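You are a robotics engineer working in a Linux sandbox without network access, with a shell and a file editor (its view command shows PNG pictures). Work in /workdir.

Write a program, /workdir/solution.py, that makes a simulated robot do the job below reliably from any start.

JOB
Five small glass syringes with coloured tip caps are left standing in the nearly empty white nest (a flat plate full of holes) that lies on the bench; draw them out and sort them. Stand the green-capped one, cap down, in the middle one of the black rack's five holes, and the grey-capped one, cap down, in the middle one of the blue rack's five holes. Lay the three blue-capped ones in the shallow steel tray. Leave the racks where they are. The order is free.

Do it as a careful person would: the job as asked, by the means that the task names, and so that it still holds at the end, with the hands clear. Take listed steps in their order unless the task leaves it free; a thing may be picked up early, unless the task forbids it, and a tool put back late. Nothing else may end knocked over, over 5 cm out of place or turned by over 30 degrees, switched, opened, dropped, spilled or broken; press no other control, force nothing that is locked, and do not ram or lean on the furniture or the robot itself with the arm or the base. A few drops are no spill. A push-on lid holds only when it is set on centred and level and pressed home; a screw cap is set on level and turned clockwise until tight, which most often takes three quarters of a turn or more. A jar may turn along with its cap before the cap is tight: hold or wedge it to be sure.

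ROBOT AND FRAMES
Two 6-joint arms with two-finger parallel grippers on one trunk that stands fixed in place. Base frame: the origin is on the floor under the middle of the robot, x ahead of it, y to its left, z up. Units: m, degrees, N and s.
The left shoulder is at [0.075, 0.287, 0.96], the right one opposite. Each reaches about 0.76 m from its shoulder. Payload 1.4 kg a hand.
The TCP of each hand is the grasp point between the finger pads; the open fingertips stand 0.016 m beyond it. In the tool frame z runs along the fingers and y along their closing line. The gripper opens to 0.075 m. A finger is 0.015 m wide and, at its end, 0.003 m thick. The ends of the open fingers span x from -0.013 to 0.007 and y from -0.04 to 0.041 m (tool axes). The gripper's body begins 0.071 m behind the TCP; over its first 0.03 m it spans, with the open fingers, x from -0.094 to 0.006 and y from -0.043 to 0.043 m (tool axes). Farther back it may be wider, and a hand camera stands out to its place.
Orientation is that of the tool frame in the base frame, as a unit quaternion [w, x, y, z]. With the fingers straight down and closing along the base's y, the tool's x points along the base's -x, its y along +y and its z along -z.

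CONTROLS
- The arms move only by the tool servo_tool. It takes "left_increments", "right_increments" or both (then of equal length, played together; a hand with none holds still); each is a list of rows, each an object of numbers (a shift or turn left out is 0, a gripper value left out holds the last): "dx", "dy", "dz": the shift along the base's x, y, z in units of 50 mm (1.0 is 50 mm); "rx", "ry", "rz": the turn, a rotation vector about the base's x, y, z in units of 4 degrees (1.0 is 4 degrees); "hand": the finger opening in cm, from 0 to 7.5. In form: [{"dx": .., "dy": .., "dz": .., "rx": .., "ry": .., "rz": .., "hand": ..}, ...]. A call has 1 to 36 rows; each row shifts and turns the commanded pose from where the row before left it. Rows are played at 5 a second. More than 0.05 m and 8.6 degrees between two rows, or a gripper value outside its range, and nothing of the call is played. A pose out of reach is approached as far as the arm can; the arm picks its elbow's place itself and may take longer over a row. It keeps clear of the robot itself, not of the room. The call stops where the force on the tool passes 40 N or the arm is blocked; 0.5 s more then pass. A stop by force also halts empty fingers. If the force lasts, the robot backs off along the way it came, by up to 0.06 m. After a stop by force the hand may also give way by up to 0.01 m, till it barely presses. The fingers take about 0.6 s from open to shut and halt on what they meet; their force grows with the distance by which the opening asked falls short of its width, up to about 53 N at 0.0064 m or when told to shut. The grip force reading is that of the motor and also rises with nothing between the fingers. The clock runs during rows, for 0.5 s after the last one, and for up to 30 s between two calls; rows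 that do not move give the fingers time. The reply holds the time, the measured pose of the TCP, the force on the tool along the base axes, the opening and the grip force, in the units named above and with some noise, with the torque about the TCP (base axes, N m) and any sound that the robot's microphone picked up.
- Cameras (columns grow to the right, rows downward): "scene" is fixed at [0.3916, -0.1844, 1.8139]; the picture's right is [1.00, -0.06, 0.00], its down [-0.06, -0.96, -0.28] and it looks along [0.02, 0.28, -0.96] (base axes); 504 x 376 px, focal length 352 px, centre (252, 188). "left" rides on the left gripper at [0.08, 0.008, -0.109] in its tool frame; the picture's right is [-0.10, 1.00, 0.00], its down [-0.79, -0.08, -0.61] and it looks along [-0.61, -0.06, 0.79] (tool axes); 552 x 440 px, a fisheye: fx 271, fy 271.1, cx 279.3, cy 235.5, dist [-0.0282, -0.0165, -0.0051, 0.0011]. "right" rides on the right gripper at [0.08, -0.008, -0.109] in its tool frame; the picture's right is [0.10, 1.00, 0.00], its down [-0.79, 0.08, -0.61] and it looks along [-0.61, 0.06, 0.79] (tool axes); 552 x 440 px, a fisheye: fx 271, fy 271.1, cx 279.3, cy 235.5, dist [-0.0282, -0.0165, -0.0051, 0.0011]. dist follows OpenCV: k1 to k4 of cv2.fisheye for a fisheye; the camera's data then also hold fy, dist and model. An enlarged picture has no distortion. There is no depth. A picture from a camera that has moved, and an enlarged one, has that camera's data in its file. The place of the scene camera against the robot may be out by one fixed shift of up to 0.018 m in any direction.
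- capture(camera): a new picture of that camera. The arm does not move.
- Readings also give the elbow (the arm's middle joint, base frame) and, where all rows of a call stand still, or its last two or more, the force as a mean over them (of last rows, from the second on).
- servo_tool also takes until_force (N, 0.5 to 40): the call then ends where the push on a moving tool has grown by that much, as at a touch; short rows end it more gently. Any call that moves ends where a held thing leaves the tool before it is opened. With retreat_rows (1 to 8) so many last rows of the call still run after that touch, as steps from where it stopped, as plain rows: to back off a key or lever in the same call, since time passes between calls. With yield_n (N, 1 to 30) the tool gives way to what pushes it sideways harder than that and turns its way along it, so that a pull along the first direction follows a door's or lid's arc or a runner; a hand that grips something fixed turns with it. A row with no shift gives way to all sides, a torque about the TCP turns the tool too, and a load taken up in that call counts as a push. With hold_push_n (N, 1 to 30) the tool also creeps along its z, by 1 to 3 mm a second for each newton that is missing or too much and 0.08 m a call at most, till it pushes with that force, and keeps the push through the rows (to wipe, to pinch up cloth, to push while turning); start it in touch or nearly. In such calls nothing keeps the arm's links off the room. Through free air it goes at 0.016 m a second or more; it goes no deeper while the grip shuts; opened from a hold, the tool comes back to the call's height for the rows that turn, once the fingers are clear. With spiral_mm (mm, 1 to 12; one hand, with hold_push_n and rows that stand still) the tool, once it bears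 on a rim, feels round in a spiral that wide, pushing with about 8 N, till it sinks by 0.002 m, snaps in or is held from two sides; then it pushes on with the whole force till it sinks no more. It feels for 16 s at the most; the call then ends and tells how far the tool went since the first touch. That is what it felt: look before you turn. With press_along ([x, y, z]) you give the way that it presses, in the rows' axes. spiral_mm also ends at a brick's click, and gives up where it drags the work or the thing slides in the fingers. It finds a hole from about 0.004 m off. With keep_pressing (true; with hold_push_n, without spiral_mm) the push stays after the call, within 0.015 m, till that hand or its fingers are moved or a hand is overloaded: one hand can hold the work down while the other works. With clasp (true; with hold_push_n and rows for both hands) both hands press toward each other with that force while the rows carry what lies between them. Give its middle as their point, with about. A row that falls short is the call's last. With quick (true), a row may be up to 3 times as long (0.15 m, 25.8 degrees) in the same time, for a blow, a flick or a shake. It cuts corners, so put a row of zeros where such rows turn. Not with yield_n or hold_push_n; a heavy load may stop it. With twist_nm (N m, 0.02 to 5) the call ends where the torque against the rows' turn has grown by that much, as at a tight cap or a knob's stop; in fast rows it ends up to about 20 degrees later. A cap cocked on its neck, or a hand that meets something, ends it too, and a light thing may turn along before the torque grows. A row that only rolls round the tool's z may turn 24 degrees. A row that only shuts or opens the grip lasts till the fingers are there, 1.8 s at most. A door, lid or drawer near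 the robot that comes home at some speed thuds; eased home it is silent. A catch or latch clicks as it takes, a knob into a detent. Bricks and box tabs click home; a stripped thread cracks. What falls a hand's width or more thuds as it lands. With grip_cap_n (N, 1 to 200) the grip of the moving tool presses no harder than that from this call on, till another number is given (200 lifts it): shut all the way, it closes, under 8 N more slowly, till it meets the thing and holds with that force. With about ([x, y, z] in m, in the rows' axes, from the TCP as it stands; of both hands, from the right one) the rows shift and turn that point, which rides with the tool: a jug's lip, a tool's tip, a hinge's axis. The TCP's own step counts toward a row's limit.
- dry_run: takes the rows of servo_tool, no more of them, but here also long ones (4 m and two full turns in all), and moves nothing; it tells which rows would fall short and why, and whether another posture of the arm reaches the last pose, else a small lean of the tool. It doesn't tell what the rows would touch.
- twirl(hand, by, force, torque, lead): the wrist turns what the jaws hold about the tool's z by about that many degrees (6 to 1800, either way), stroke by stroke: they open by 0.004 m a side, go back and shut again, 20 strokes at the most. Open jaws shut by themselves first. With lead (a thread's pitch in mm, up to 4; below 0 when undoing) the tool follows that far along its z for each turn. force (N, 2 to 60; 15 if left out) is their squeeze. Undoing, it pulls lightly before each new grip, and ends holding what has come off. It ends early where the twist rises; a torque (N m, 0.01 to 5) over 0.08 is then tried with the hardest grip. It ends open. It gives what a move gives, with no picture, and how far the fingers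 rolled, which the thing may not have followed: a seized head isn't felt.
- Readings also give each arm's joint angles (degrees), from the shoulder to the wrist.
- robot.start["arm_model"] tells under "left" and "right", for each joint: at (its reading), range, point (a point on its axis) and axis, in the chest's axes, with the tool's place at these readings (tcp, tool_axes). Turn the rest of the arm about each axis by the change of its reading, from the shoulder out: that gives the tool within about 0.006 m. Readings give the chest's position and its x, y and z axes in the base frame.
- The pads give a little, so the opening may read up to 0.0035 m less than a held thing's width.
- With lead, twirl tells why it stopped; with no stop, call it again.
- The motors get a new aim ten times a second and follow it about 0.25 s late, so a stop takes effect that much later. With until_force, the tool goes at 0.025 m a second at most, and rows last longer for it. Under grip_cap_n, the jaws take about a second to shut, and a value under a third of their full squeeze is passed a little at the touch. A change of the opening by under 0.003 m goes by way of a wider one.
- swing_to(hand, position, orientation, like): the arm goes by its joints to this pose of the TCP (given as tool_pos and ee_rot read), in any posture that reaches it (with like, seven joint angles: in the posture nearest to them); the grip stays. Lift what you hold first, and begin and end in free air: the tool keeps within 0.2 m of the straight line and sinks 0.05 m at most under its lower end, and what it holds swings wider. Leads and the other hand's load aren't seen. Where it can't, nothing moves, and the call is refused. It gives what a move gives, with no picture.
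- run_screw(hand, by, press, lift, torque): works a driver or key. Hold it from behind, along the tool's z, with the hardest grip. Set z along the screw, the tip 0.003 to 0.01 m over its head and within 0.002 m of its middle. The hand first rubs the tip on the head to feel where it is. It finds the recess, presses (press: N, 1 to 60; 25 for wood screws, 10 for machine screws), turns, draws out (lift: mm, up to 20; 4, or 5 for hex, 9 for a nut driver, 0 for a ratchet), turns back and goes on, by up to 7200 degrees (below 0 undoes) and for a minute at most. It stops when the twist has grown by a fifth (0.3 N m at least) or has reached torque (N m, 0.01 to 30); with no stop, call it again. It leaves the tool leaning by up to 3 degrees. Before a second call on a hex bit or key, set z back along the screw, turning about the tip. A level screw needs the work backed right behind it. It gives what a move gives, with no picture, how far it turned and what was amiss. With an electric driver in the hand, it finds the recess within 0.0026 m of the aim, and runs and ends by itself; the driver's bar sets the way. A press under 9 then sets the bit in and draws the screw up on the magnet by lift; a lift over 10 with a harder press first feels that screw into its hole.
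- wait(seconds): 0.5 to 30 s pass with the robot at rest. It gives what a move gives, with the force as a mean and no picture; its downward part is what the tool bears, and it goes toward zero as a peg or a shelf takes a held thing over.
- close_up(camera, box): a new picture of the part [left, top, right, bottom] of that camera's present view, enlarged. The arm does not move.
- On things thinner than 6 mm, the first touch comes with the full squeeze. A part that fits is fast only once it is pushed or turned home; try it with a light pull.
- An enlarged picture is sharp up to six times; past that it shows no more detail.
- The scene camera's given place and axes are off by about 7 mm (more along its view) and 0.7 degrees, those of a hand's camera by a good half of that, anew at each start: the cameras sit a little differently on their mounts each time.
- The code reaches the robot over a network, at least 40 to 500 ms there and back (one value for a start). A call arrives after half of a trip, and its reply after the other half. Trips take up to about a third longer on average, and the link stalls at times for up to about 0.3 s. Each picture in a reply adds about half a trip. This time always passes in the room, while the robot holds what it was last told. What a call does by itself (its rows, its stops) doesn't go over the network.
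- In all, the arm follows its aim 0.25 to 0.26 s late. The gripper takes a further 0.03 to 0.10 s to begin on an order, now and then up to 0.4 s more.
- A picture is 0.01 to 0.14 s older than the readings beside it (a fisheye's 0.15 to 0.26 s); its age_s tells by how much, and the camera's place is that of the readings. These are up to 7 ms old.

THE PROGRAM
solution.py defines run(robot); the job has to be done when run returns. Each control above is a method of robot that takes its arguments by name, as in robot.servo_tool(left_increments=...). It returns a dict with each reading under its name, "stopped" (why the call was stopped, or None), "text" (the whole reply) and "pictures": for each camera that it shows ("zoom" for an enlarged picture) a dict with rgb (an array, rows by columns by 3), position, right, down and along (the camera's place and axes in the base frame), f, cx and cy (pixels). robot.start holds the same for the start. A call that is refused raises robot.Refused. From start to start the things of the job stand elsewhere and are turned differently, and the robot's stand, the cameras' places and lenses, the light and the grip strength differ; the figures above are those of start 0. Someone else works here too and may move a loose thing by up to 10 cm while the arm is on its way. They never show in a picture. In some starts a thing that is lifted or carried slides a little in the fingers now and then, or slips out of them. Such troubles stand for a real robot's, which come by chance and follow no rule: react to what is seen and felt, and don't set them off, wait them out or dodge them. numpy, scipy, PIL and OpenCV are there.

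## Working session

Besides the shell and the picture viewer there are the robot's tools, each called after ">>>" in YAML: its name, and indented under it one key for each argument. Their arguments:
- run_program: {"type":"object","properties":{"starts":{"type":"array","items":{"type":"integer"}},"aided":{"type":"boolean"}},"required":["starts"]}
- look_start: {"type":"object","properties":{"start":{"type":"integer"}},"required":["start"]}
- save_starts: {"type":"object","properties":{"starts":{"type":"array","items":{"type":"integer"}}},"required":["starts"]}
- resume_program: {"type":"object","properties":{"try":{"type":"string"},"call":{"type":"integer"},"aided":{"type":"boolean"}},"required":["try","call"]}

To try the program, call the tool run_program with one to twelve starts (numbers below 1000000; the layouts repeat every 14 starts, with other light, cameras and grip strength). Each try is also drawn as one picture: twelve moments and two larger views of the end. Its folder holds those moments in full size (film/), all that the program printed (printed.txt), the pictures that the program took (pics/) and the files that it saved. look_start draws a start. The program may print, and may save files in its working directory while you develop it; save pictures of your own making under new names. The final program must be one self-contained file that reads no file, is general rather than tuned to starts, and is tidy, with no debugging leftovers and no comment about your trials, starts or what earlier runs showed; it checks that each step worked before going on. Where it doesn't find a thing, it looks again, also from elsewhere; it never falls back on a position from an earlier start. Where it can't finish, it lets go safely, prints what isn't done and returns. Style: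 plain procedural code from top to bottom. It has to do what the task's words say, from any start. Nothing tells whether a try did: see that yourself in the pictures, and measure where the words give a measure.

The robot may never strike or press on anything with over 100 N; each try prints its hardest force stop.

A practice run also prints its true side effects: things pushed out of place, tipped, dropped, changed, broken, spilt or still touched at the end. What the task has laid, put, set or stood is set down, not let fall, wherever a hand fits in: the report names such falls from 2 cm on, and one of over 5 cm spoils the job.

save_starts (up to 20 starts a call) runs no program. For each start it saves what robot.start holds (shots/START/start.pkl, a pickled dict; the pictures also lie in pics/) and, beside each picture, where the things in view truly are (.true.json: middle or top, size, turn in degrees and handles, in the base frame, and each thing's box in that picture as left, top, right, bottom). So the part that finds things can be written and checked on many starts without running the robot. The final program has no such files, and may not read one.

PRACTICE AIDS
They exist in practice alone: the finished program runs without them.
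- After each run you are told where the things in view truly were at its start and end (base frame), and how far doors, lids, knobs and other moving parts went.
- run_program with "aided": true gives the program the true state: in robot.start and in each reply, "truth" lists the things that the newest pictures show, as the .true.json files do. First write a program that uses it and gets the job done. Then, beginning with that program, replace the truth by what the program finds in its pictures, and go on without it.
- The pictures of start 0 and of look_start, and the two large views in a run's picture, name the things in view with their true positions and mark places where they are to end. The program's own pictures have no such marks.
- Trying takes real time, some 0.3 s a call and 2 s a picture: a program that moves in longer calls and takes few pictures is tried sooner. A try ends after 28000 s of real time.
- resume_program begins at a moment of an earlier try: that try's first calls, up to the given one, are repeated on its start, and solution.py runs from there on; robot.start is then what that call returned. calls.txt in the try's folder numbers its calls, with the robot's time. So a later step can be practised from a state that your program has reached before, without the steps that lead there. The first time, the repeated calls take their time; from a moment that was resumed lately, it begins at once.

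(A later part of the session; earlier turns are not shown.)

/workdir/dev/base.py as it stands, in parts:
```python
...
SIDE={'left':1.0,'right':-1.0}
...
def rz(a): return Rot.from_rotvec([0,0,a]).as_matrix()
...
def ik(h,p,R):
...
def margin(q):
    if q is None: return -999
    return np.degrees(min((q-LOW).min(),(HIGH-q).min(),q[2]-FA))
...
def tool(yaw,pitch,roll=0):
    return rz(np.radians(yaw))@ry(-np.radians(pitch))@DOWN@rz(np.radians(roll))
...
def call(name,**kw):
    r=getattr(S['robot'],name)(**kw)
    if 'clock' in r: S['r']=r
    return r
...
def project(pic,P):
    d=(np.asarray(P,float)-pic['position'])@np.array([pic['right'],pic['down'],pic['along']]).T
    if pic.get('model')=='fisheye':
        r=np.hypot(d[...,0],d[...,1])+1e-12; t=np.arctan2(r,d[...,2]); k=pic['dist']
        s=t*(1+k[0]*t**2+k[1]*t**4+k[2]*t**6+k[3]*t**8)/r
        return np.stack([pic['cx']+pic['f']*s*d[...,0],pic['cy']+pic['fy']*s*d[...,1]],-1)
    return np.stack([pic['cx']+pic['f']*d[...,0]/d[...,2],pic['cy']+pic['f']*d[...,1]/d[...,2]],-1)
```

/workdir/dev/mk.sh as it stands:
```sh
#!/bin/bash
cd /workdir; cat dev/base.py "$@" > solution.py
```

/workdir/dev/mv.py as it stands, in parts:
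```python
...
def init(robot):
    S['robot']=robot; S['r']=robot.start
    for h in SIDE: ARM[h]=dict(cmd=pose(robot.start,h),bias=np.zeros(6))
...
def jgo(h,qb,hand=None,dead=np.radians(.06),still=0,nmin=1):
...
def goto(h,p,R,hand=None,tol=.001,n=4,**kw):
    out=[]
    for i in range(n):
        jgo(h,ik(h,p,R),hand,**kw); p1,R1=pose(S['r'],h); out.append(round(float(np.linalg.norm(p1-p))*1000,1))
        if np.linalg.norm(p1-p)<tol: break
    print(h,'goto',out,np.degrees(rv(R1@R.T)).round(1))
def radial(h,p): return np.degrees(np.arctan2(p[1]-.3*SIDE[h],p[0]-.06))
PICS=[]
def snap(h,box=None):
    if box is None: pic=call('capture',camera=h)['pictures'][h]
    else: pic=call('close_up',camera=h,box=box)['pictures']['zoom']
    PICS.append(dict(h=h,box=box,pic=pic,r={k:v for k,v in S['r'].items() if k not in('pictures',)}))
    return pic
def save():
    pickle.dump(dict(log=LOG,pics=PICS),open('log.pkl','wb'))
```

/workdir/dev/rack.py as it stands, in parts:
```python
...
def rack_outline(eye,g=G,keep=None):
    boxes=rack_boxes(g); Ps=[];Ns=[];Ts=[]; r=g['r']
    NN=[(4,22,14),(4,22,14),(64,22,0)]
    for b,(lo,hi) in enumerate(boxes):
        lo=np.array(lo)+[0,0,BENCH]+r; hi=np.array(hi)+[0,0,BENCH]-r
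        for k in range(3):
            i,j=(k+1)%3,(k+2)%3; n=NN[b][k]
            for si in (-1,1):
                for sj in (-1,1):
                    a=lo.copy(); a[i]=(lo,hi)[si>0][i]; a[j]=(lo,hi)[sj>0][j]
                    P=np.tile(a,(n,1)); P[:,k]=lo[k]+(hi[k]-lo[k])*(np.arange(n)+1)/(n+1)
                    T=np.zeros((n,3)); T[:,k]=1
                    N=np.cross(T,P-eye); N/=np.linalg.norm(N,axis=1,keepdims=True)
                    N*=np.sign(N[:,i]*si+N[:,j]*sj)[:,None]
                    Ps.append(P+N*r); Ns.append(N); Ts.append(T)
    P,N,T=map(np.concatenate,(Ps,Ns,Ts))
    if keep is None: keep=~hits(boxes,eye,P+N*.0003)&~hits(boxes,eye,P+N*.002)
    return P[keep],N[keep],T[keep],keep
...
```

View /workdir/pics/a.png

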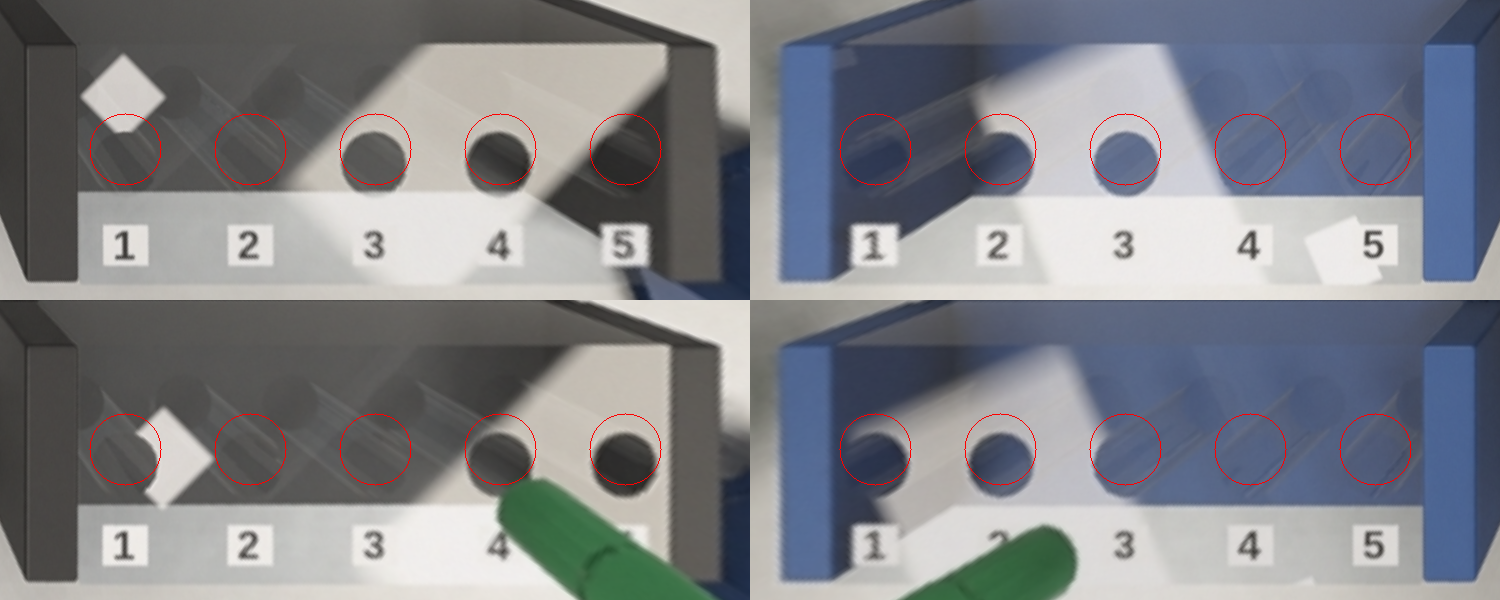

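```bash
cd /workdir; sed -i 's/keep=~hits(boxes,eye,P+N\*.0003)&~hits(boxes,eye,P+N\*.002)/keep=~hits(boxes,eye,P+N*(.0003+.45*r))\&~hits(boxes,eye,P+N*.0025)/' dev/rack.py; python3 dev/t5.py | cut -c1-200
```

```text
{'L': 69.92, 'W': 23.89, 'H': 35.0, 'X': 59.16, 'B': 5.14, 'r': 1.26, 'S': 1.05, 'ly': -16.14, 'lz': 34.98, 'lp': 25.0, 'lx': 0.04, 'BW': 24.08, 'BL': 69.95} 0.18466405876054143
{'L': 70.02, 'W': 23.99, 'H': 35.0, 'X': 59.02, 'B': 5.66, 'r': 1.66, 'S': 1.22, 'ly': -15.97, 'lz': 35.03, 'lp': 25.0, 'lx': 0.04, 'BW': 24.11, 'BL': 70.04} 0.08688969799948154
{'L': 69.9, 'W': 23.89, 'H': 35.0, 'X': 59.11, 'B': 5.59, 'r': 1.24, 'S': 0.79, 'ly': -16.0, 'lz': 35.15, 'lp': 25.0, 'lx': 0.04, 'BW': 24.06, 'BL': 70.0} 0.08750538632818916
{'L': 69.98, 'W': 23.96, 'H': 35.0, 'X': 59.05, 'B': 5.61, 'r': 1.54, 'S': 1.16, 'ly': -15.99, 'lz': 35.05, 'lp': 25.0, 'lx': 0.04, 'BW': 24.08, 'BL': 70.01} 0.08273342445071893
[(1, [0.01, 0.06], 0.97), (2, [0.07, -0.07], 0.96), (3, [-0.02, -0.06], 0.96), (4, [-0.16, 0.03], 0.96), (5, [0.02, -0.02], 0.95)]
[(1, [0.04, 0.1], 0.95), (2, [0.11, -0.01], 0.96), (3, [0.02, -0.05], 0.96), (4, [-0.13, 0.04], 0.95), (5, [0.04, -0.02], 0.97)]
[(1, [-0.02, 0.09], 0.97), (2, [0.05, -0.05], 0.96), (3, [-0.01, -0.06], 0.96), (4, [-0.24, -0.19], 0.59), (5, [-2.31, -1.94], 0.23)]
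[(1, [-0.02, 0.09], 0.97), (2, [0.07, -0.08], 0.95), (3, [0.03, -0.12], 0.96), (4, [0.47, 0.12], 0.26), (5, [0.2, -0.21], 0.42)]
[(1, [0.02, 0.07], 0.94), (2, [0.16, -0.21], 0.27), (3, [0.02, -0.06], 0.95), (4, [-0.11, 0.02], 0.96), (5, [0.07, -0.04], 0.97)]
[(1, [-0.05, -0.0], 0.92), (2, [-1.79, -2.25], 0.15), (3, [0.03, -0.13], 0.66), (4, [-0.12, 0.02], 0.96), (5, [0.08, 0.0], 0.96)]
```

View /workdir/pics/a.png

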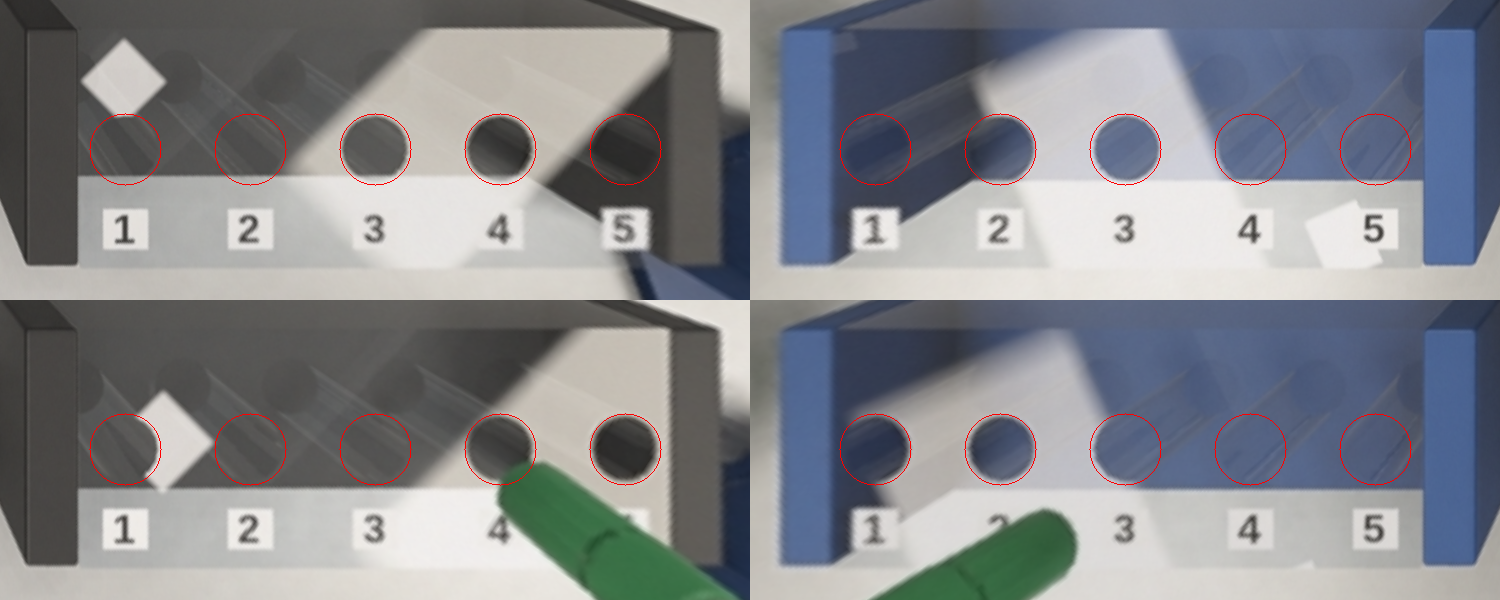

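```bash
cd /workdir; sed -i 's/^G=dict.*/G=dict(L=.07,W=.024,H=.035,X=.059,B=.0055,r=.0013,S=.001,ly=-.016,lz=.035,lp=.025,lx=0.,BW=.024,BL=.07)/' dev/rack.py
cat > dev/e5.py <<'EOF'
def run(robot):
    init(robot)
    T={}
    def park(h): jgo(h,ik(h,np.array([.06,.3*SIDE[h],1.0])+rz(SIDE[h]*np.radians(45))@[.23,0,0],tool(45*SIDE[h],5)))
    park('left'); park('right')
    r=call('capture',camera='scene'); sc=r['pictures']['scene']; PICS.append(dict(tag='scene',pic=sc,truth=r['truth']))
    for o in r['truth']: T.setdefault(o['name'],[]).append(o)
    c=lambda n,i=0: np.array(T[n][i]['centre'])
    for n,rad in (('empty syringe nest',.14),('black sample rack',.1),('blue sample rack',.1),('steel tray',.13)):
        u=project(sc,c(n)); k=sc['f']*rad/np.linalg.norm(c(n)-sc['position'])
        box=[int(max(0,u[0]-k)),int(max(0,u[1]-k)),int(min(503,u[0]+k)),int(min(375,u[1]+k))]
        PICS.append(dict(tag='scene '+n,box=box,pic=call('close_up',camera='scene',box=box)['pictures']['zoom']))
    nest=c('empty syringe nest')
    def at(h,tgt,back,z,al,hand):
        yaw=radial(h,tgt); d=rz(np.radians(yaw))[:,0]; p=np.array([tgt[0],tgt[1],z])-d*back
        while margin(ik(h,p,tool(yaw,al)))<15: al+=3
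        goto(h,p,tool(yaw,al),hand,tol=.005,n=2)
    def shot(h,tag,box=None):
        snap(h,box); PICS[-1]['tag']=tag
    for h in ('right','left'):
        at(h,nest,.17,.97,25,4); at(h,nest,.14,.935,25,4); shot(h,'B'); shot(h,'tips',[220,150,340,250])
        at(h,nest,.08,.96,35,7.5); shot(h,'A'); shot(h,'Az',[140,30,420,260])
        at(h,nest,.03,.93,50,7.5); shot(h,'C')
        if h=='right':
            for n in ('black sample rack','blue sample rack'):
                at(h,c(n),.03,.93,35,1.5); shot(h,n); shot(h,n+' z',[150,20,410,240])
        else:
            at(h,c('steel tray'),.04,.92,20,1.5); shot(h,'tray'); shot(h,'tray z',[120,30,440,260])
        at(h,nest,.25,.99,15,4); park(h)
    save()
EOF
dev/mk.sh dev/vis.py dev/mv.py dev/e5.py
```

```text
(no output)
```

>>> run_program:
  starts: [1,4,6,7,8,10]
  aided: true

```text
start 1: the program crashed; ended at 6 s after 3 calls; force stops 0; side effects: none; picture: runs/009_start1/film.png
truly, at the start (base frame, m): green capped syringe middle [0.475, -0.128, 0.832], turned -90.0 degrees; black sample rack hole 3 top [0.432, -0.244, 0.805], turned 106.0 degrees; grey capped syringe middle [0.525, -0.111, 0.832], turned -90.0 degrees; blue sample rack hole 3 top [0.517, -0.304, 0.805], turned 86.0 degrees; blue capped syringe middle [0.475, -0.024, 0.832], turned -90.0 degrees; steel tray middle [0.58, 0.199, 0.809], turned -97.0 degrees; blue capped syringe middle [0.505, -0.007, 0.832], turned -90.0 degrees; blue capped syringe middle [0.535, -0.024, 0.832], turned -90.0 degrees; black sample rack middle [0.432, -0.244, 0.817], turned 106.0 degrees; empty syringe nest middle [0.5, -0.05, 0.808], turned -90.0 degrees; blue sample rack middle [0.517, -0.304, 0.817], turned 86.0 degrees
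truly, at the end (base frame, m): green capped syringe middle [0.475, -0.128, 0.832], turned -90.0 degrees; black sample rack hole 3 top [0.432, -0.244, 0.805], turned 106.0 degrees; grey capped syringe middle [0.525, -0.111, 0.832], turned -90.0 degrees; blue sample rack hole 3 top [0.517, -0.304, 0.805], turned 86.0 degrees; blue capped syringe middle [0.475, -0.024, 0.832], turned -90.0 degrees; steel tray middle [0.58, 0.199, 0.809], turned -97.0 degrees; blue capped syringe middle [0.505, -0.007, 0.832], turned -90.0 degrees; blue capped syringe middle [0.535, -0.024, 0.832], turned -90.0 degrees; batch record pad middle [0.41, 0.65, 0.804], turned -87.0 degrees; black sample rack middle [0.432, -0.244, 0.817], turned 106.0 degrees; row lifter switch middle [0.412, -0.745, 0.888], turned to 45.0 degrees (shut -45.0, open 45.0); blue sample rack middle [0.517, -0.304, 0.817], turned 86.0 degrees; pre-inked stamp middle [0.535, 0.62, 0.833], turned -84.0 degrees; green start button middle [0.63, 0.568, 0.86], slid to -0.0 (shut 0.0, open 0.004)
truly, parts that move: green start button slides from 0 (shut) to 4 (open) mm: -0 at the start, -0 to -0 on the way, -0 at the end; row lifter switch turns from -45 (shut) to 45 (open) degrees: 45 at the start, 45 to 45 on the way, 45 at the end; red emergency stop button slides from 0 (shut) to 7 (open) mm: 0 at the start, 0 to 0 on the way, 0 at the end; nest stops switch turns from -45 (shut) to 45 (open) degrees: -45 at the start, -45 to -45 on the way, -45 at the end
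Traceback (most recent call last):
  File "solution.py", line 231, in run
    u=project(sc,c(n)); k=sc['f']*rad/np.linalg.norm(c(n)-sc['position'])
                 ~^^^
  File "solution.py", line 229, in <lambda>
    c=lambda n,i=0: np.array(T[n][i]['centre'])
                             ~^^^
KeyError: 'empty syringe nest'

start 4: the program crashed; ended at 5 s after 3 calls; force stops 0; side effects: none; picture: runs/009_start4/film.png
truly, at the start (base frame, m): green capped syringe middle [0.425, -0.128, 0.832], turned -90.0 degrees; black sample rack hole 3 top [0.377, -0.383, 0.805], turned 101.0 degrees; grey capped syringe middle [0.475, -0.111, 0.832], turned -90.0 degrees; blue sample rack hole 3 top [0.472, -0.308, 0.805], turned -84.0 degrees; blue capped syringe middle [0.425, -0.024, 0.832], turned -90.0 degrees; steel tray middle [0.5, 0.278, 0.809], turned 20.0 degrees; blue capped syringe middle [0.455, -0.007, 0.832], turned -90.0 degrees; blue capped syringe middle [0.485, -0.024, 0.832], turned -90.0 degrees; black sample rack middle [0.377, -0.383, 0.817], turned 101.0 degrees; blue sample rack middle [0.472, -0.308, 0.817], turned -84.0 degrees; empty syringe nest middle [0.45, -0.05, 0.808], turned -90.0 degrees; green pot lid middle [0.625, -0.38, 0.879], turned -90.0 degrees; quality sample pot middle [0.625, -0.38, 0.841], turned -90.0 degrees; batch record pad middle [0.36, 0.65, 0.804], turned -87.0 degrees; green start button middle [0.58, 0.568, 0.86], slid to -0.0 (shut 0.0, open 0.004); pre-inked stamp middle [0.485, 0.62, 0.833], turned -84.0 degrees
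truly, at the end (base frame, m): green capped syringe middle [0.425, -0.128, 0.832], turned -90.0 degrees; black sample rack hole 3 top [0.377, -0.383, 0.805], turned 101.0 degrees; grey capped syringe middle [0.475, -0.111, 0.832], turned -90.0 degrees; blue sample rack hole 3 top [0.472, -0.308, 0.805], turned -84.0 degrees; blue capped syringe middle [0.425, -0.024, 0.832], turned -90.0 degrees; steel tray middle [0.5, 0.278, 0.809], turned 20.0 degrees; blue capped syringe middle [0.455, -0.007, 0.832], turned -90.0 degrees; blue capped syringe middle [0.485, -0.024, 0.832], turned -90.0 degrees; black sample rack middle [0.377, -0.383, 0.817], turned 101.0 degrees; batch record pad middle [0.36, 0.65, 0.804], turned -87.0 degrees; blue sample rack middle [0.472, -0.308, 0.817], turned -84.0 degrees; pre-inked stamp middle [0.485, 0.62, 0.833], turned -84.0 degrees; green start button middle [0.58, 0.568, 0.86], slid to -0.0 (shut 0.0, open 0.004); check scale tare button middle [0.334, 0.805, 0.819], slid to -0.0 (shut 0.0, open 0.002); green pot lid middle [0.625, -0.38, 0.879], turned -90.0 degrees; quality sample pot middle [0.625, -0.38, 0.841], turned -90.0 degrees
truly, parts that move: green start button slides from 0 (shut) to 4 (open) mm: -0 at the start, -0 to -0 on the way, -0 at the end; row lifter switch turns from -45 (shut) to 45 (open) degrees: 45 at the start, 45 to 45 on the way, 45 at the end; red emergency stop button slides from 0 (shut) to 7 (open) mm: 0 at the start, 0 to 0 on the way, 0 at the end; check scale tare button slides from 0 (shut) to 2 (open) mm: -0 at the start, -0 to -0 on the way, -0 at the end
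Traceback (most recent call last):
  File "solution.py", line 231, in run
    u=project(sc,c(n)); k=sc['f']*rad/np.linalg.norm(c(n)-sc['position'])
                 ~^^^
  File "solution.py", line 229, in <lambda>
    c=lambda n,i=0: np.array(T[n][i]['centre'])
                             ~^^^
KeyError: 'empty syringe nest'

start 6: the program crashed; ended at 5 s after 3 calls; force stops 0; side effects: none; picture: runs/009_start6/film.png
truly, at the start (base frame, m): green capped syringe middle [0.475, -0.078, 0.832], turned -90.0 degrees; black sample rack hole 3 top [0.421, -0.218, 0.805], turned -84.0 degrees; grey capped syringe middle [0.525, -0.061, 0.832], turned -90.0 degrees; blue sample rack hole 3 top [0.525, -0.29, 0.805], turned -94.0 degrees; blue capped syringe middle [0.475, 0.026, 0.832], turned -90.0 degrees; steel tray middle [0.47, 0.276, 0.809], turned 45.0 degrees; blue capped syringe middle [0.505, 0.043, 0.832], turned -90.0 degrees; blue capped syringe middle [0.535, 0.026, 0.832], turned -90.0 degrees; row lifter switch middle [0.412, -0.695, 0.888], turned to 45.0 degrees (shut -45.0, open 45.0); empty syringe nest middle [0.5, 0.0, 0.808], turned -90.0 degrees; red emergency stop button middle [0.507, -0.695, 0.907], slid to 0.0 (shut 0.0, open 0.007); black sample rack middle [0.421, -0.218, 0.817], turned -84.0 degrees; nest stops switch middle [0.412, -0.785, 0.888], turned to -45.0 degrees (shut -45.0, open 45.0); blue sample rack middle [0.525, -0.29, 0.817], turned -94.0 degrees; blue reset button middle [0.505, -0.785, 0.885], slid to -0.0 (shut 0.0, open 0.004)
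truly, at the end (base frame, m): green capped syringe middle [0.475, -0.078, 0.832], turned -90.0 degrees; black sample rack hole 3 top [0.421, -0.218, 0.805], turned -84.0 degrees; grey capped syringe middle [0.525, -0.061, 0.832], turned -90.0 degrees; blue sample rack hole 3 top [0.525, -0.29, 0.805], turned -94.0 degrees; blue capped syringe middle [0.475, 0.026, 0.832], turned -90.0 degrees; steel tray middle [0.47, 0.276, 0.809], turned 45.0 degrees; blue capped syringe middle [0.505, 0.043, 0.832], turned -90.0 degrees; blue capped syringe middle [0.535, 0.026, 0.832], turned -90.0 degrees; row lifter switch middle [0.412, -0.695, 0.888], turned to 45.0 degrees (shut -45.0, open 45.0); black sample rack middle [0.421, -0.218, 0.817], turned -84.0 degrees; batch record pad middle [0.41, 0.7, 0.804], turned -87.0 degrees; red emergency stop button middle [0.507, -0.695, 0.907], slid to 0.0 (shut 0.0, open 0.007); blue sample rack middle [0.525, -0.29, 0.817], turned -94.0 degrees; pre-inked stamp middle [0.535, 0.67, 0.833], turned -84.0 degrees; blue reset button middle [0.505, -0.785, 0.885], slid to -0.0 (shut 0.0, open 0.004)
truly, parts that move: row lifter switch turns from -45 (shut) to 45 (open) degrees: 45 at the start, 45 to 45 on the way, 45 at the end; red emergency stop button slides from 0 (shut) to 7 (open) mm: 0 at the start, 0 to 0 on the way, 0 at the end; nest stops switch turns from -45 (shut) to 45 (open) degrees: -45 at the start, -45 to -45 on the way, -45 at the end; blue reset button slides from 0 (shut) to 4 (open) mm: -0 at the start, -0 to -0 on the way, -0 at the end
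Traceback (most recent call last):
  File "solution.py", line 231, in run
    u=project(sc,c(n)); k=sc['f']*rad/np.linalg.norm(c(n)-sc['position'])
                 ~^^^
  File "solution.py", line 229, in <lambda>
    c=lambda n,i=0: np.array(T[n][i]['centre'])
                             ~^^^
KeyError: 'empty syringe nest'

start 7: the program crashed; ended at 6 s after 3 calls; force stops 0; side effects: none; picture: runs/009_start7/film.png
truly, at the start (base frame, m): green capped syringe middle [0.525, -0.128, 0.832], turned -90.0 degrees; black sample rack hole 3 top [0.463, -0.318, 0.805], turned -125.0 degrees; grey capped syringe middle [0.575, -0.111, 0.832], turned -90.0 degrees; blue sample rack hole 3 top [0.578, -0.288, 0.805], turned 104.0 degrees; blue capped syringe middle [0.525, -0.024, 0.832], turned -90.0 degrees; steel tray middle [0.541, 0.199, 0.809], turned 23.0 degrees; blue capped syringe middle [0.555, -0.007, 0.832], turned -90.0 degrees; blue capped syringe middle [0.585, -0.024, 0.832], turned -90.0 degrees; black sample rack middle [0.463, -0.318, 0.817], turned -125.0 degrees; blue sample rack middle [0.578, -0.288, 0.817], turned 104.0 degrees; empty syringe nest middle [0.55, -0.05, 0.808], turned -90.0 degrees
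truly, at the end (base frame, m): green capped syringe middle [0.525, -0.128, 0.832], turned -90.0 degrees; black sample rack hole 3 top [0.463, -0.318, 0.805], turned -125.0 degrees; grey capped syringe middle [0.575, -0.111, 0.832], turned -90.0 degrees; blue sample rack hole 3 top [0.578, -0.288, 0.805], turned 104.0 degrees; blue capped syringe middle [0.525, -0.024, 0.832], turned -90.0 degrees; steel tray middle [0.541, 0.199, 0.809], turned 23.0 degrees; blue capped syringe middle [0.555, -0.007, 0.832], turned -90.0 degrees; blue capped syringe middle [0.585, -0.024, 0.832], turned -90.0 degrees; black sample rack middle [0.463, -0.318, 0.817], turned -125.0 degrees; batch record pad middle [0.46, 0.65, 0.804], turned -87.0 degrees; blue sample rack middle [0.578, -0.288, 0.817], turned 104.0 degrees; pre-inked stamp middle [0.585, 0.62, 0.833], turned -84.0 degrees
truly, parts that move: row lifter switch turns from -45 (shut) to 45 (open) degrees: 45 at the start, 45 to 45 on the way, 45 at the end; red emergency stop button slides from 0 (shut) to 7 (open) mm: 0 at the start, 0 to 0 on the way, 0 at the end
Traceback (most recent call last):
  File "solution.py", line 231, in run
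    u=project(sc,c(n)); k=sc['f']*rad/np.linalg.norm(c(n)-sc['position'])
                 ~^^^
  File "solution.py", line 229, in <lambda>
    c=lambda n,i=0: np.array(T[n][i]['centre'])
                             ~^^^
KeyError: 'empty syringe nest'

start 8: the program crashed; ended at 6 s after 3 calls; force stops 0; side effects: none; picture: runs/009_start8/film.png
truly, at the start (base frame, m): green capped syringe middle [0.425, -0.128, 0.832], turned -90.0 degrees; black sample rack hole 3 top [0.367, -0.361, 0.805], turned 178.0 degrees; grey capped syringe middle [0.475, -0.111, 0.832], turned -90.0 degrees; blue sample rack hole 3 top [0.397, -0.26, 0.805], turned 144.0 degrees; blue capped syringe middle [0.425, -0.024, 0.832], turned -90.0 degrees; steel tray middle [0.421, 0.153, 0.809], turned -159.0 degrees; blue capped syringe middle [0.455, -0.007, 0.832], turned -90.0 degrees; blue capped syringe middle [0.485, -0.024, 0.832], turned -90.0 degrees; blue sample rack middle [0.397, -0.26, 0.817], turned 144.0 degrees; black sample rack middle [0.367, -0.361, 0.817], turned 178.0 degrees; empty syringe nest middle [0.45, -0.05, 0.808], turned -90.0 degrees; green pot lid middle [0.625, -0.38, 0.879], turned -90.0 degrees; quality sample pot middle [0.625, -0.38, 0.841], turned -90.0 degrees
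truly, at the end (base frame, m): green capped syringe middle [0.425, -0.128, 0.832], turned -90.0 degrees; black sample rack hole 3 top [0.367, -0.361, 0.805], turned 178.0 degrees; grey capped syringe middle [0.475, -0.111, 0.832], turned -90.0 degrees; blue sample rack hole 3 top [0.397, -0.26, 0.805], turned 144.0 degrees; blue capped syringe middle [0.425, -0.024, 0.832], turned -90.0 degrees; steel tray middle [0.421, 0.153, 0.809], turned -159.0 degrees; blue capped syringe middle [0.455, -0.007, 0.832], turned -90.0 degrees; blue capped syringe middle [0.485, -0.024, 0.832], turned -90.0 degrees; black sample rack middle [0.367, -0.361, 0.817], turned 178.0 degrees; batch record pad middle [0.36, 0.65, 0.804], turned -87.0 degrees; blue sample rack middle [0.397, -0.26, 0.817], turned 144.0 degrees; row lifter switch middle [0.362, -0.745, 0.888], turned to 45.0 degrees (shut -45.0, open 45.0); pre-inked stamp middle [0.485, 0.62, 0.833], turned -84.0 degrees; green start button middle [0.58, 0.568, 0.86], slid to -0.0 (shut 0.0, open 0.004); nest stops switch middle [0.362, -0.835, 0.888], turned to -45.0 degrees (shut -45.0, open 45.0); green pot lid middle [0.625, -0.38, 0.879], turned -90.0 degrees
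truly, parts that move: green start button slides from 0 (shut) to 4 (open) mm: -0 at the start, -0 to -0 on the way, -0 at the end; row lifter switch turns from -45 (shut) to 45 (open) degrees: 45 at the start, 45 to 45 on the way, 45 at the end; red emergency stop button slides from 0 (shut) to 7 (open) mm: 0 at the start, 0 to 0 on the way, 0 at the end; nest stops switch turns from -45 (shut) to 45 (open) degrees: -45 at the start, -45 to -45 on the way, -45 at the end
Traceback (most recent call last):
  File "solution.py", line 231, in run
    u=project(sc,c(n)); k=sc['f']*rad/np.linalg.norm(c(n)-sc['position'])
                 ~^^^
  File "solution.py", line 229, in <lambda>
    c=lambda n,i=0: np.array(T[n][i]['centre'])
                             ~^^^
KeyError: 'empty syringe nest'

start 10: the program crashed; ended at 6 s after 3 calls; force stops 0; side effects: none; picture: runs/009_start10/film.png
truly, at the start (base frame, m): green capped syringe middle [0.575, -0.078, 0.832], turned -90.0 degrees; black sample rack hole 3 top [0.472, -0.291, 0.805], turned 144.0 degrees; grey capped syringe middle [0.625, -0.061, 0.832], turned -90.0 degrees; blue sample rack hole 3 top [0.658, -0.231, 0.805], turned -106.0 degrees; blue capped syringe middle [0.575, 0.026, 0.832], turned -90.0 degrees; steel tray middle [0.518, 0.271, 0.809], turned 82.0 degrees; blue capped syringe middle [0.605, 0.043, 0.832], turned -90.0 degrees; blue capped syringe middle [0.635, 0.026, 0.832], turned -90.0 degrees; black sample rack middle [0.472, -0.291, 0.817], turned 144.0 degrees; empty syringe nest middle [0.6, 0.0, 0.808], turned -90.0 degrees; blue sample rack middle [0.658, -0.231, 0.817], turned -106.0 degrees
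truly, at the end (base frame, m): green capped syringe middle [0.575, -0.078, 0.832], turned -90.0 degrees; black sample rack hole 3 top [0.472, -0.291, 0.805], turned 144.0 degrees; grey capped syringe middle [0.625, -0.061, 0.832], turned -90.0 degrees; blue sample rack hole 3 top [0.658, -0.231, 0.805], turned -106.0 degrees; blue capped syringe middle [0.575, 0.026, 0.832], turned -90.0 degrees; steel tray middle [0.518, 0.271, 0.809], turned 82.0 degrees; blue capped syringe middle [0.605, 0.043, 0.832], turned -90.0 degrees; blue capped syringe middle [0.635, 0.026, 0.832], turned -90.0 degrees; black sample rack middle [0.472, -0.291, 0.817], turned 144.0 degrees; row lifter switch middle [0.512, -0.695, 0.888], turned to 45.0 degrees (shut -45.0, open 45.0); batch record pad middle [0.51, 0.7, 0.804], turned -87.0 degrees
truly, parts that move: row lifter switch turns from -45 (shut) to 45 (open) degrees: 45 at the start, 45 to 45 on the way, 45 at the end; nest stops switch turns from -45 (shut) to 45 (open) degrees: -45 at the start, -45 to -45 on the way, -45 at the end
Traceback (most recent call last):
  File "solution.py", line 231, in run
    u=project(sc,c(n)); k=sc['f']*rad/np.linalg.norm(c(n)-sc['position'])
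                 ~^^^
  File "solution.py", line 229, in <lambda>
    c=lambda n,i=0: np.array(T[n][i]['centre'])
                             ~^^^
KeyError: 'empty syringe nest'
```

```bash
cd /workdir; ls; ls dev runs; cat dev/mk.sh; cat dev/base.py dev/mv.py
```

```text
dev
pics
runs
shots
solution.py
start0
dev:
base.py
e1.py
e2.py
e3.py
e4.py
e5.py
kin.py
mk.sh
mont.py
mv.py
rack.py
rv.pkl
t1.py
t2.py
t3.py
t4.py
t5.py
vis.py

runs:
002_start0
003_start0
004_start0
005_start0
005_start1
006_start0
007_start0
008_start0
009_start1
009_start10
009_start4
009_start6
009_start7
009_start8
#!/bin/bash
cd /workdir; cat dev/base.py "$@" > solution.py
import numpy as np, pickle, cv2
from scipy.spatial.transform import Rotation as Rot
np.set_printoptions(precision=4, suppress=True, linewidth=160)
SIDE={'left':1.0,'right':-1.0}
def rx(a): return Rot.from_rotvec([a,0,0]).as_matrix()
def ry(a): return Rot.from_rotvec([0,a,0]).as_matrix()
def rz(a): return Rot.from_rotvec([0,0,a]).as_matrix()
LOW=np.radians([-148,-88,2,-88,-88,-118]); HIGH=np.radians([148,118,175,88,88,118])
FORE=np.hypot(.245,.06); FA=np.arctan2(.06,.245)
def fk(h,q):
    """q: yaw, shoulder, elbow, pitch, wrist yaw, roll (rad), right-handed"""
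    R=rz(q[0]); p=np.array([.06,.3*SIDE[h],.96])+R@[.02,0,0]
    R=R@ry(q[1]); p=p+R@[0,0,.264]
    R=R@ry(q[2]-np.pi/2); p=p+R@[.245,0,.06]
    R=R@ry(q[3]); p=p+R@[.074,0,0]
    R=R@rz(q[4])@rx(q[5])@ry(np.pi/2)
    return p+R@[.044,0,.1663],R
def ik(h,p,R):
    w=np.array(p)-R@[.044,0,.1663]-[.06,.3*SIDE[h],.96]
    q0=np.arctan2(w[1],w[0])
    M=rz(-q0)@R@ry(-np.pi/2)
    pitch=np.arctan2(-M[2,0],M[0,0]); q4=np.arcsin(np.clip(M[1,0],-1,1)); q5=np.arctan2(-M[1,2],M[1,1])
    r=np.hypot(w[0],w[1])-.02-.074*np.cos(pitch); z=w[2]+.074*np.sin(pitch)
    d=np.hypot(r,z); c=(d*d-.264**2-FORE**2)/(2*.264*FORE)
    if abs(c)>1: return None
    b=np.arccos(c)
    q1=np.arctan2(r,z)-np.arctan2(FORE*np.sin(b),.264+FORE*c)
    q2=b+FA
    return np.array([q0,q1,q2,pitch-(q1+q2-np.pi/2),q4,q5])
def margin(q):
    if q is None: return -999
    return np.degrees(min((q-LOW).min(),(HIGH-q).min(),q[2]-FA))
def pose(r,h):
    q=r[h+'_ee_rot']
    return np.array(r[h+'_tool_pos']), Rot.from_quat([q[1],q[2],q[3],q[0]]).as_matrix()
DOWN=np.diag([-1.,1,-1])
def tool(yaw,pitch,roll=0):
    return rz(np.radians(yaw))@ry(-np.radians(pitch))@DOWN@rz(np.radians(roll))
def rv(R): return Rot.from_matrix(R).as_rotvec()
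def row(dp,dr,hand=None):
    d=np.array(dp)/.05; a=np.degrees(dr)/4
    r={k:float(v) for k,v in zip(('dx','dy','dz','rx','ry','rz'),[*d,*a])}
    if hand is not None: r['hand']=float(hand)
    return r
S={}
def call(name,**kw):
    r=getattr(S['robot'],name)(**kw)
    if 'clock' in r: S['r']=r
    return r
def report(h,p,R,tag=''):
    r=S['r']; p1,R1=pose(r,h)
    print(tag,h,'t',r['clock'],'err',((p1-p)*1000).round(1),np.degrees(rv(R1@R.T)).round(1),r['stopped'],r[h+'_wrist_force'],'w',r[h+'_width'],r[h+'_finger_force'],'reach!' if 'out of reach' in r['text'] else '')
def jmove(h,p,R,hand=None):
    p0,R0=pose(S['r'],h); qa=ik(h,p0,R0); qb=ik(h,p,R)
    assert margin(qb)>0,(margin(qb),qb)
    for n in range(2,37):
        ps=[(p0,R0)]+[fk(h,qa+(qb-qa)*k/n) for k in range(1,n+1)]
        d=[(b[0]-a[0],rv(b[1]@a[1].T)) for a,b in zip(ps,ps[1:])]
        if max(np.linalg.norm(x) for x,_ in d)<.04 and max(np.linalg.norm(x) for _,x in d)<np.radians(7.5): break
    call('servo_tool',**{h+'_increments':[row(a,b,hand) for a,b in d]})
    report(h,p,R,'jmove')
def lmove(h,p,R,hand=None,step=.02,**kw):
    p0,R0=pose(S['r'],h); dp=np.array(p)-p0; dr=rv(R@R0.T)
    n=int(max(1,np.ceil(np.linalg.norm(dp)/step),np.ceil(np.degrees(np.linalg.norm(dr))/6)))
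    call('servo_tool',**{h+'_increments':[row(dp/n,dr/n,hand)]*n},**kw)
    report(h,p,R,'lmove')
def project(pic,P):
    d=(np.asarray(P,float)-pic['position'])@np.array([pic['right'],pic['down'],pic['along']]).T
    if pic.get('model')=='fisheye':
        r=np.hypot(d[...,0],d[...,1])+1e-12; t=np.arctan2(r,d[...,2]); k=pic['dist']
        s=t*(1+k[0]*t**2+k[1]*t**4+k[2]*t**6+k[3]*t**8)/r
        return np.stack([pic['cx']+pic['f']*s*d[...,0],pic['cy']+pic['fy']*s*d[...,1]],-1)
    return np.stack([pic['cx']+pic['f']*d[...,0]/d[...,2],pic['cy']+pic['f']*d[...,1]/d[...,2]],-1)
LOG=[]
BAND=np.radians([.19,.75,.38,.18,.22,.25])
ARM={}
def init(robot):
    S['robot']=robot; S['r']=robot.start
    for h in SIDE: ARM[h]=dict(cmd=pose(robot.start,h),bias=np.zeros(6))
def joints(h): return ik(h,*pose(S['r'],h))
def send(h,qs,hand=None,**kw):
    a=ARM[h]; rows=[]
    for q in qs:
        p,R=fk(h,q); p0,R0=a['cmd']
        rows.append(row(p-p0,rv(R@R0.T),hand)); a['cmd']=(p,R)
    r=call('servo_tool',**{h+'_increments':rows},**kw)
    if r['stopped'] or 'out of reach' in r['text']:
        print('STOP',r['stopped'],[l for l in r['text'].split('\n') if 'reach' in l]); a['cmd']=pose(r,h)
    return r
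def jgo(h,qb,hand=None,dead=np.radians(.06),still=0,nmin=1):
    a=ARM[h]; qm=joints(h); qa=ik(h,*a['cmd']); d=qb-qm
    sg=np.sign(d)*(abs(d)>dead)
    qc=np.where(sg!=0,qb,qm)-a['bias']+sg*BAND
    for n in range(nmin,37):
        qs=[qa+(qc-qa)*k/n for k in range(n+1)]; ps=[fk(h,q) for q in qs]
        dd=[(b[0]-x[0],rv(b[1]@x[1].T)) for x,b in zip(ps,ps[1:])]
        if max(np.linalg.norm(x) for x,_ in dd)<.04 and max(np.linalg.norm(x) for _,x in dd)<np.radians(7.5): break
    send(h,qs[1:]+[qc]*still,hand)
    q1=joints(h); moved=q1-qm
    LOG.append(dict(h=h,qm=qm,qb=qb,qc=qc,qa=qa,q1=q1,n=n))
    obs=q1-qc+sg*BAND
    w=np.where(sg*moved>np.radians(.1),np.where(abs(moved)>np.radians(5),.8,.5),np.where(sg!=0,.8,0))
    a['bias']=a['bias']+w*(obs-a['bias'])
def goto(h,p,R,hand=None,tol=.001,n=4,**kw):
    out=[]
    for i in range(n):
        jgo(h,ik(h,p,R),hand,**kw); p1,R1=pose(S['r'],h); out.append(round(float(np.linalg.norm(p1-p))*1000,1))
        if np.linalg.norm(p1-p)<tol: break
    print(h,'goto',out,np.degrees(rv(R1@R.T)).round(1))
def radial(h,p): return np.degrees(np.arctan2(p[1]-.3*SIDE[h],p[0]-.06))
PICS=[]
def snap(h,box=None):
    if box is None: pic=call('capture',camera=h)['pictures'][h]
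    else: pic=call('close_up',camera=h,box=box)['pictures']['zoom']
    PICS.append(dict(h=h,box=box,pic=pic,r={k:v for k,v in S['r'].items() if k not in('pictures',)}))
    return pic
def save():
    pickle.dump(dict(log=LOG,pics=PICS),open('log.pkl','wb'))
```

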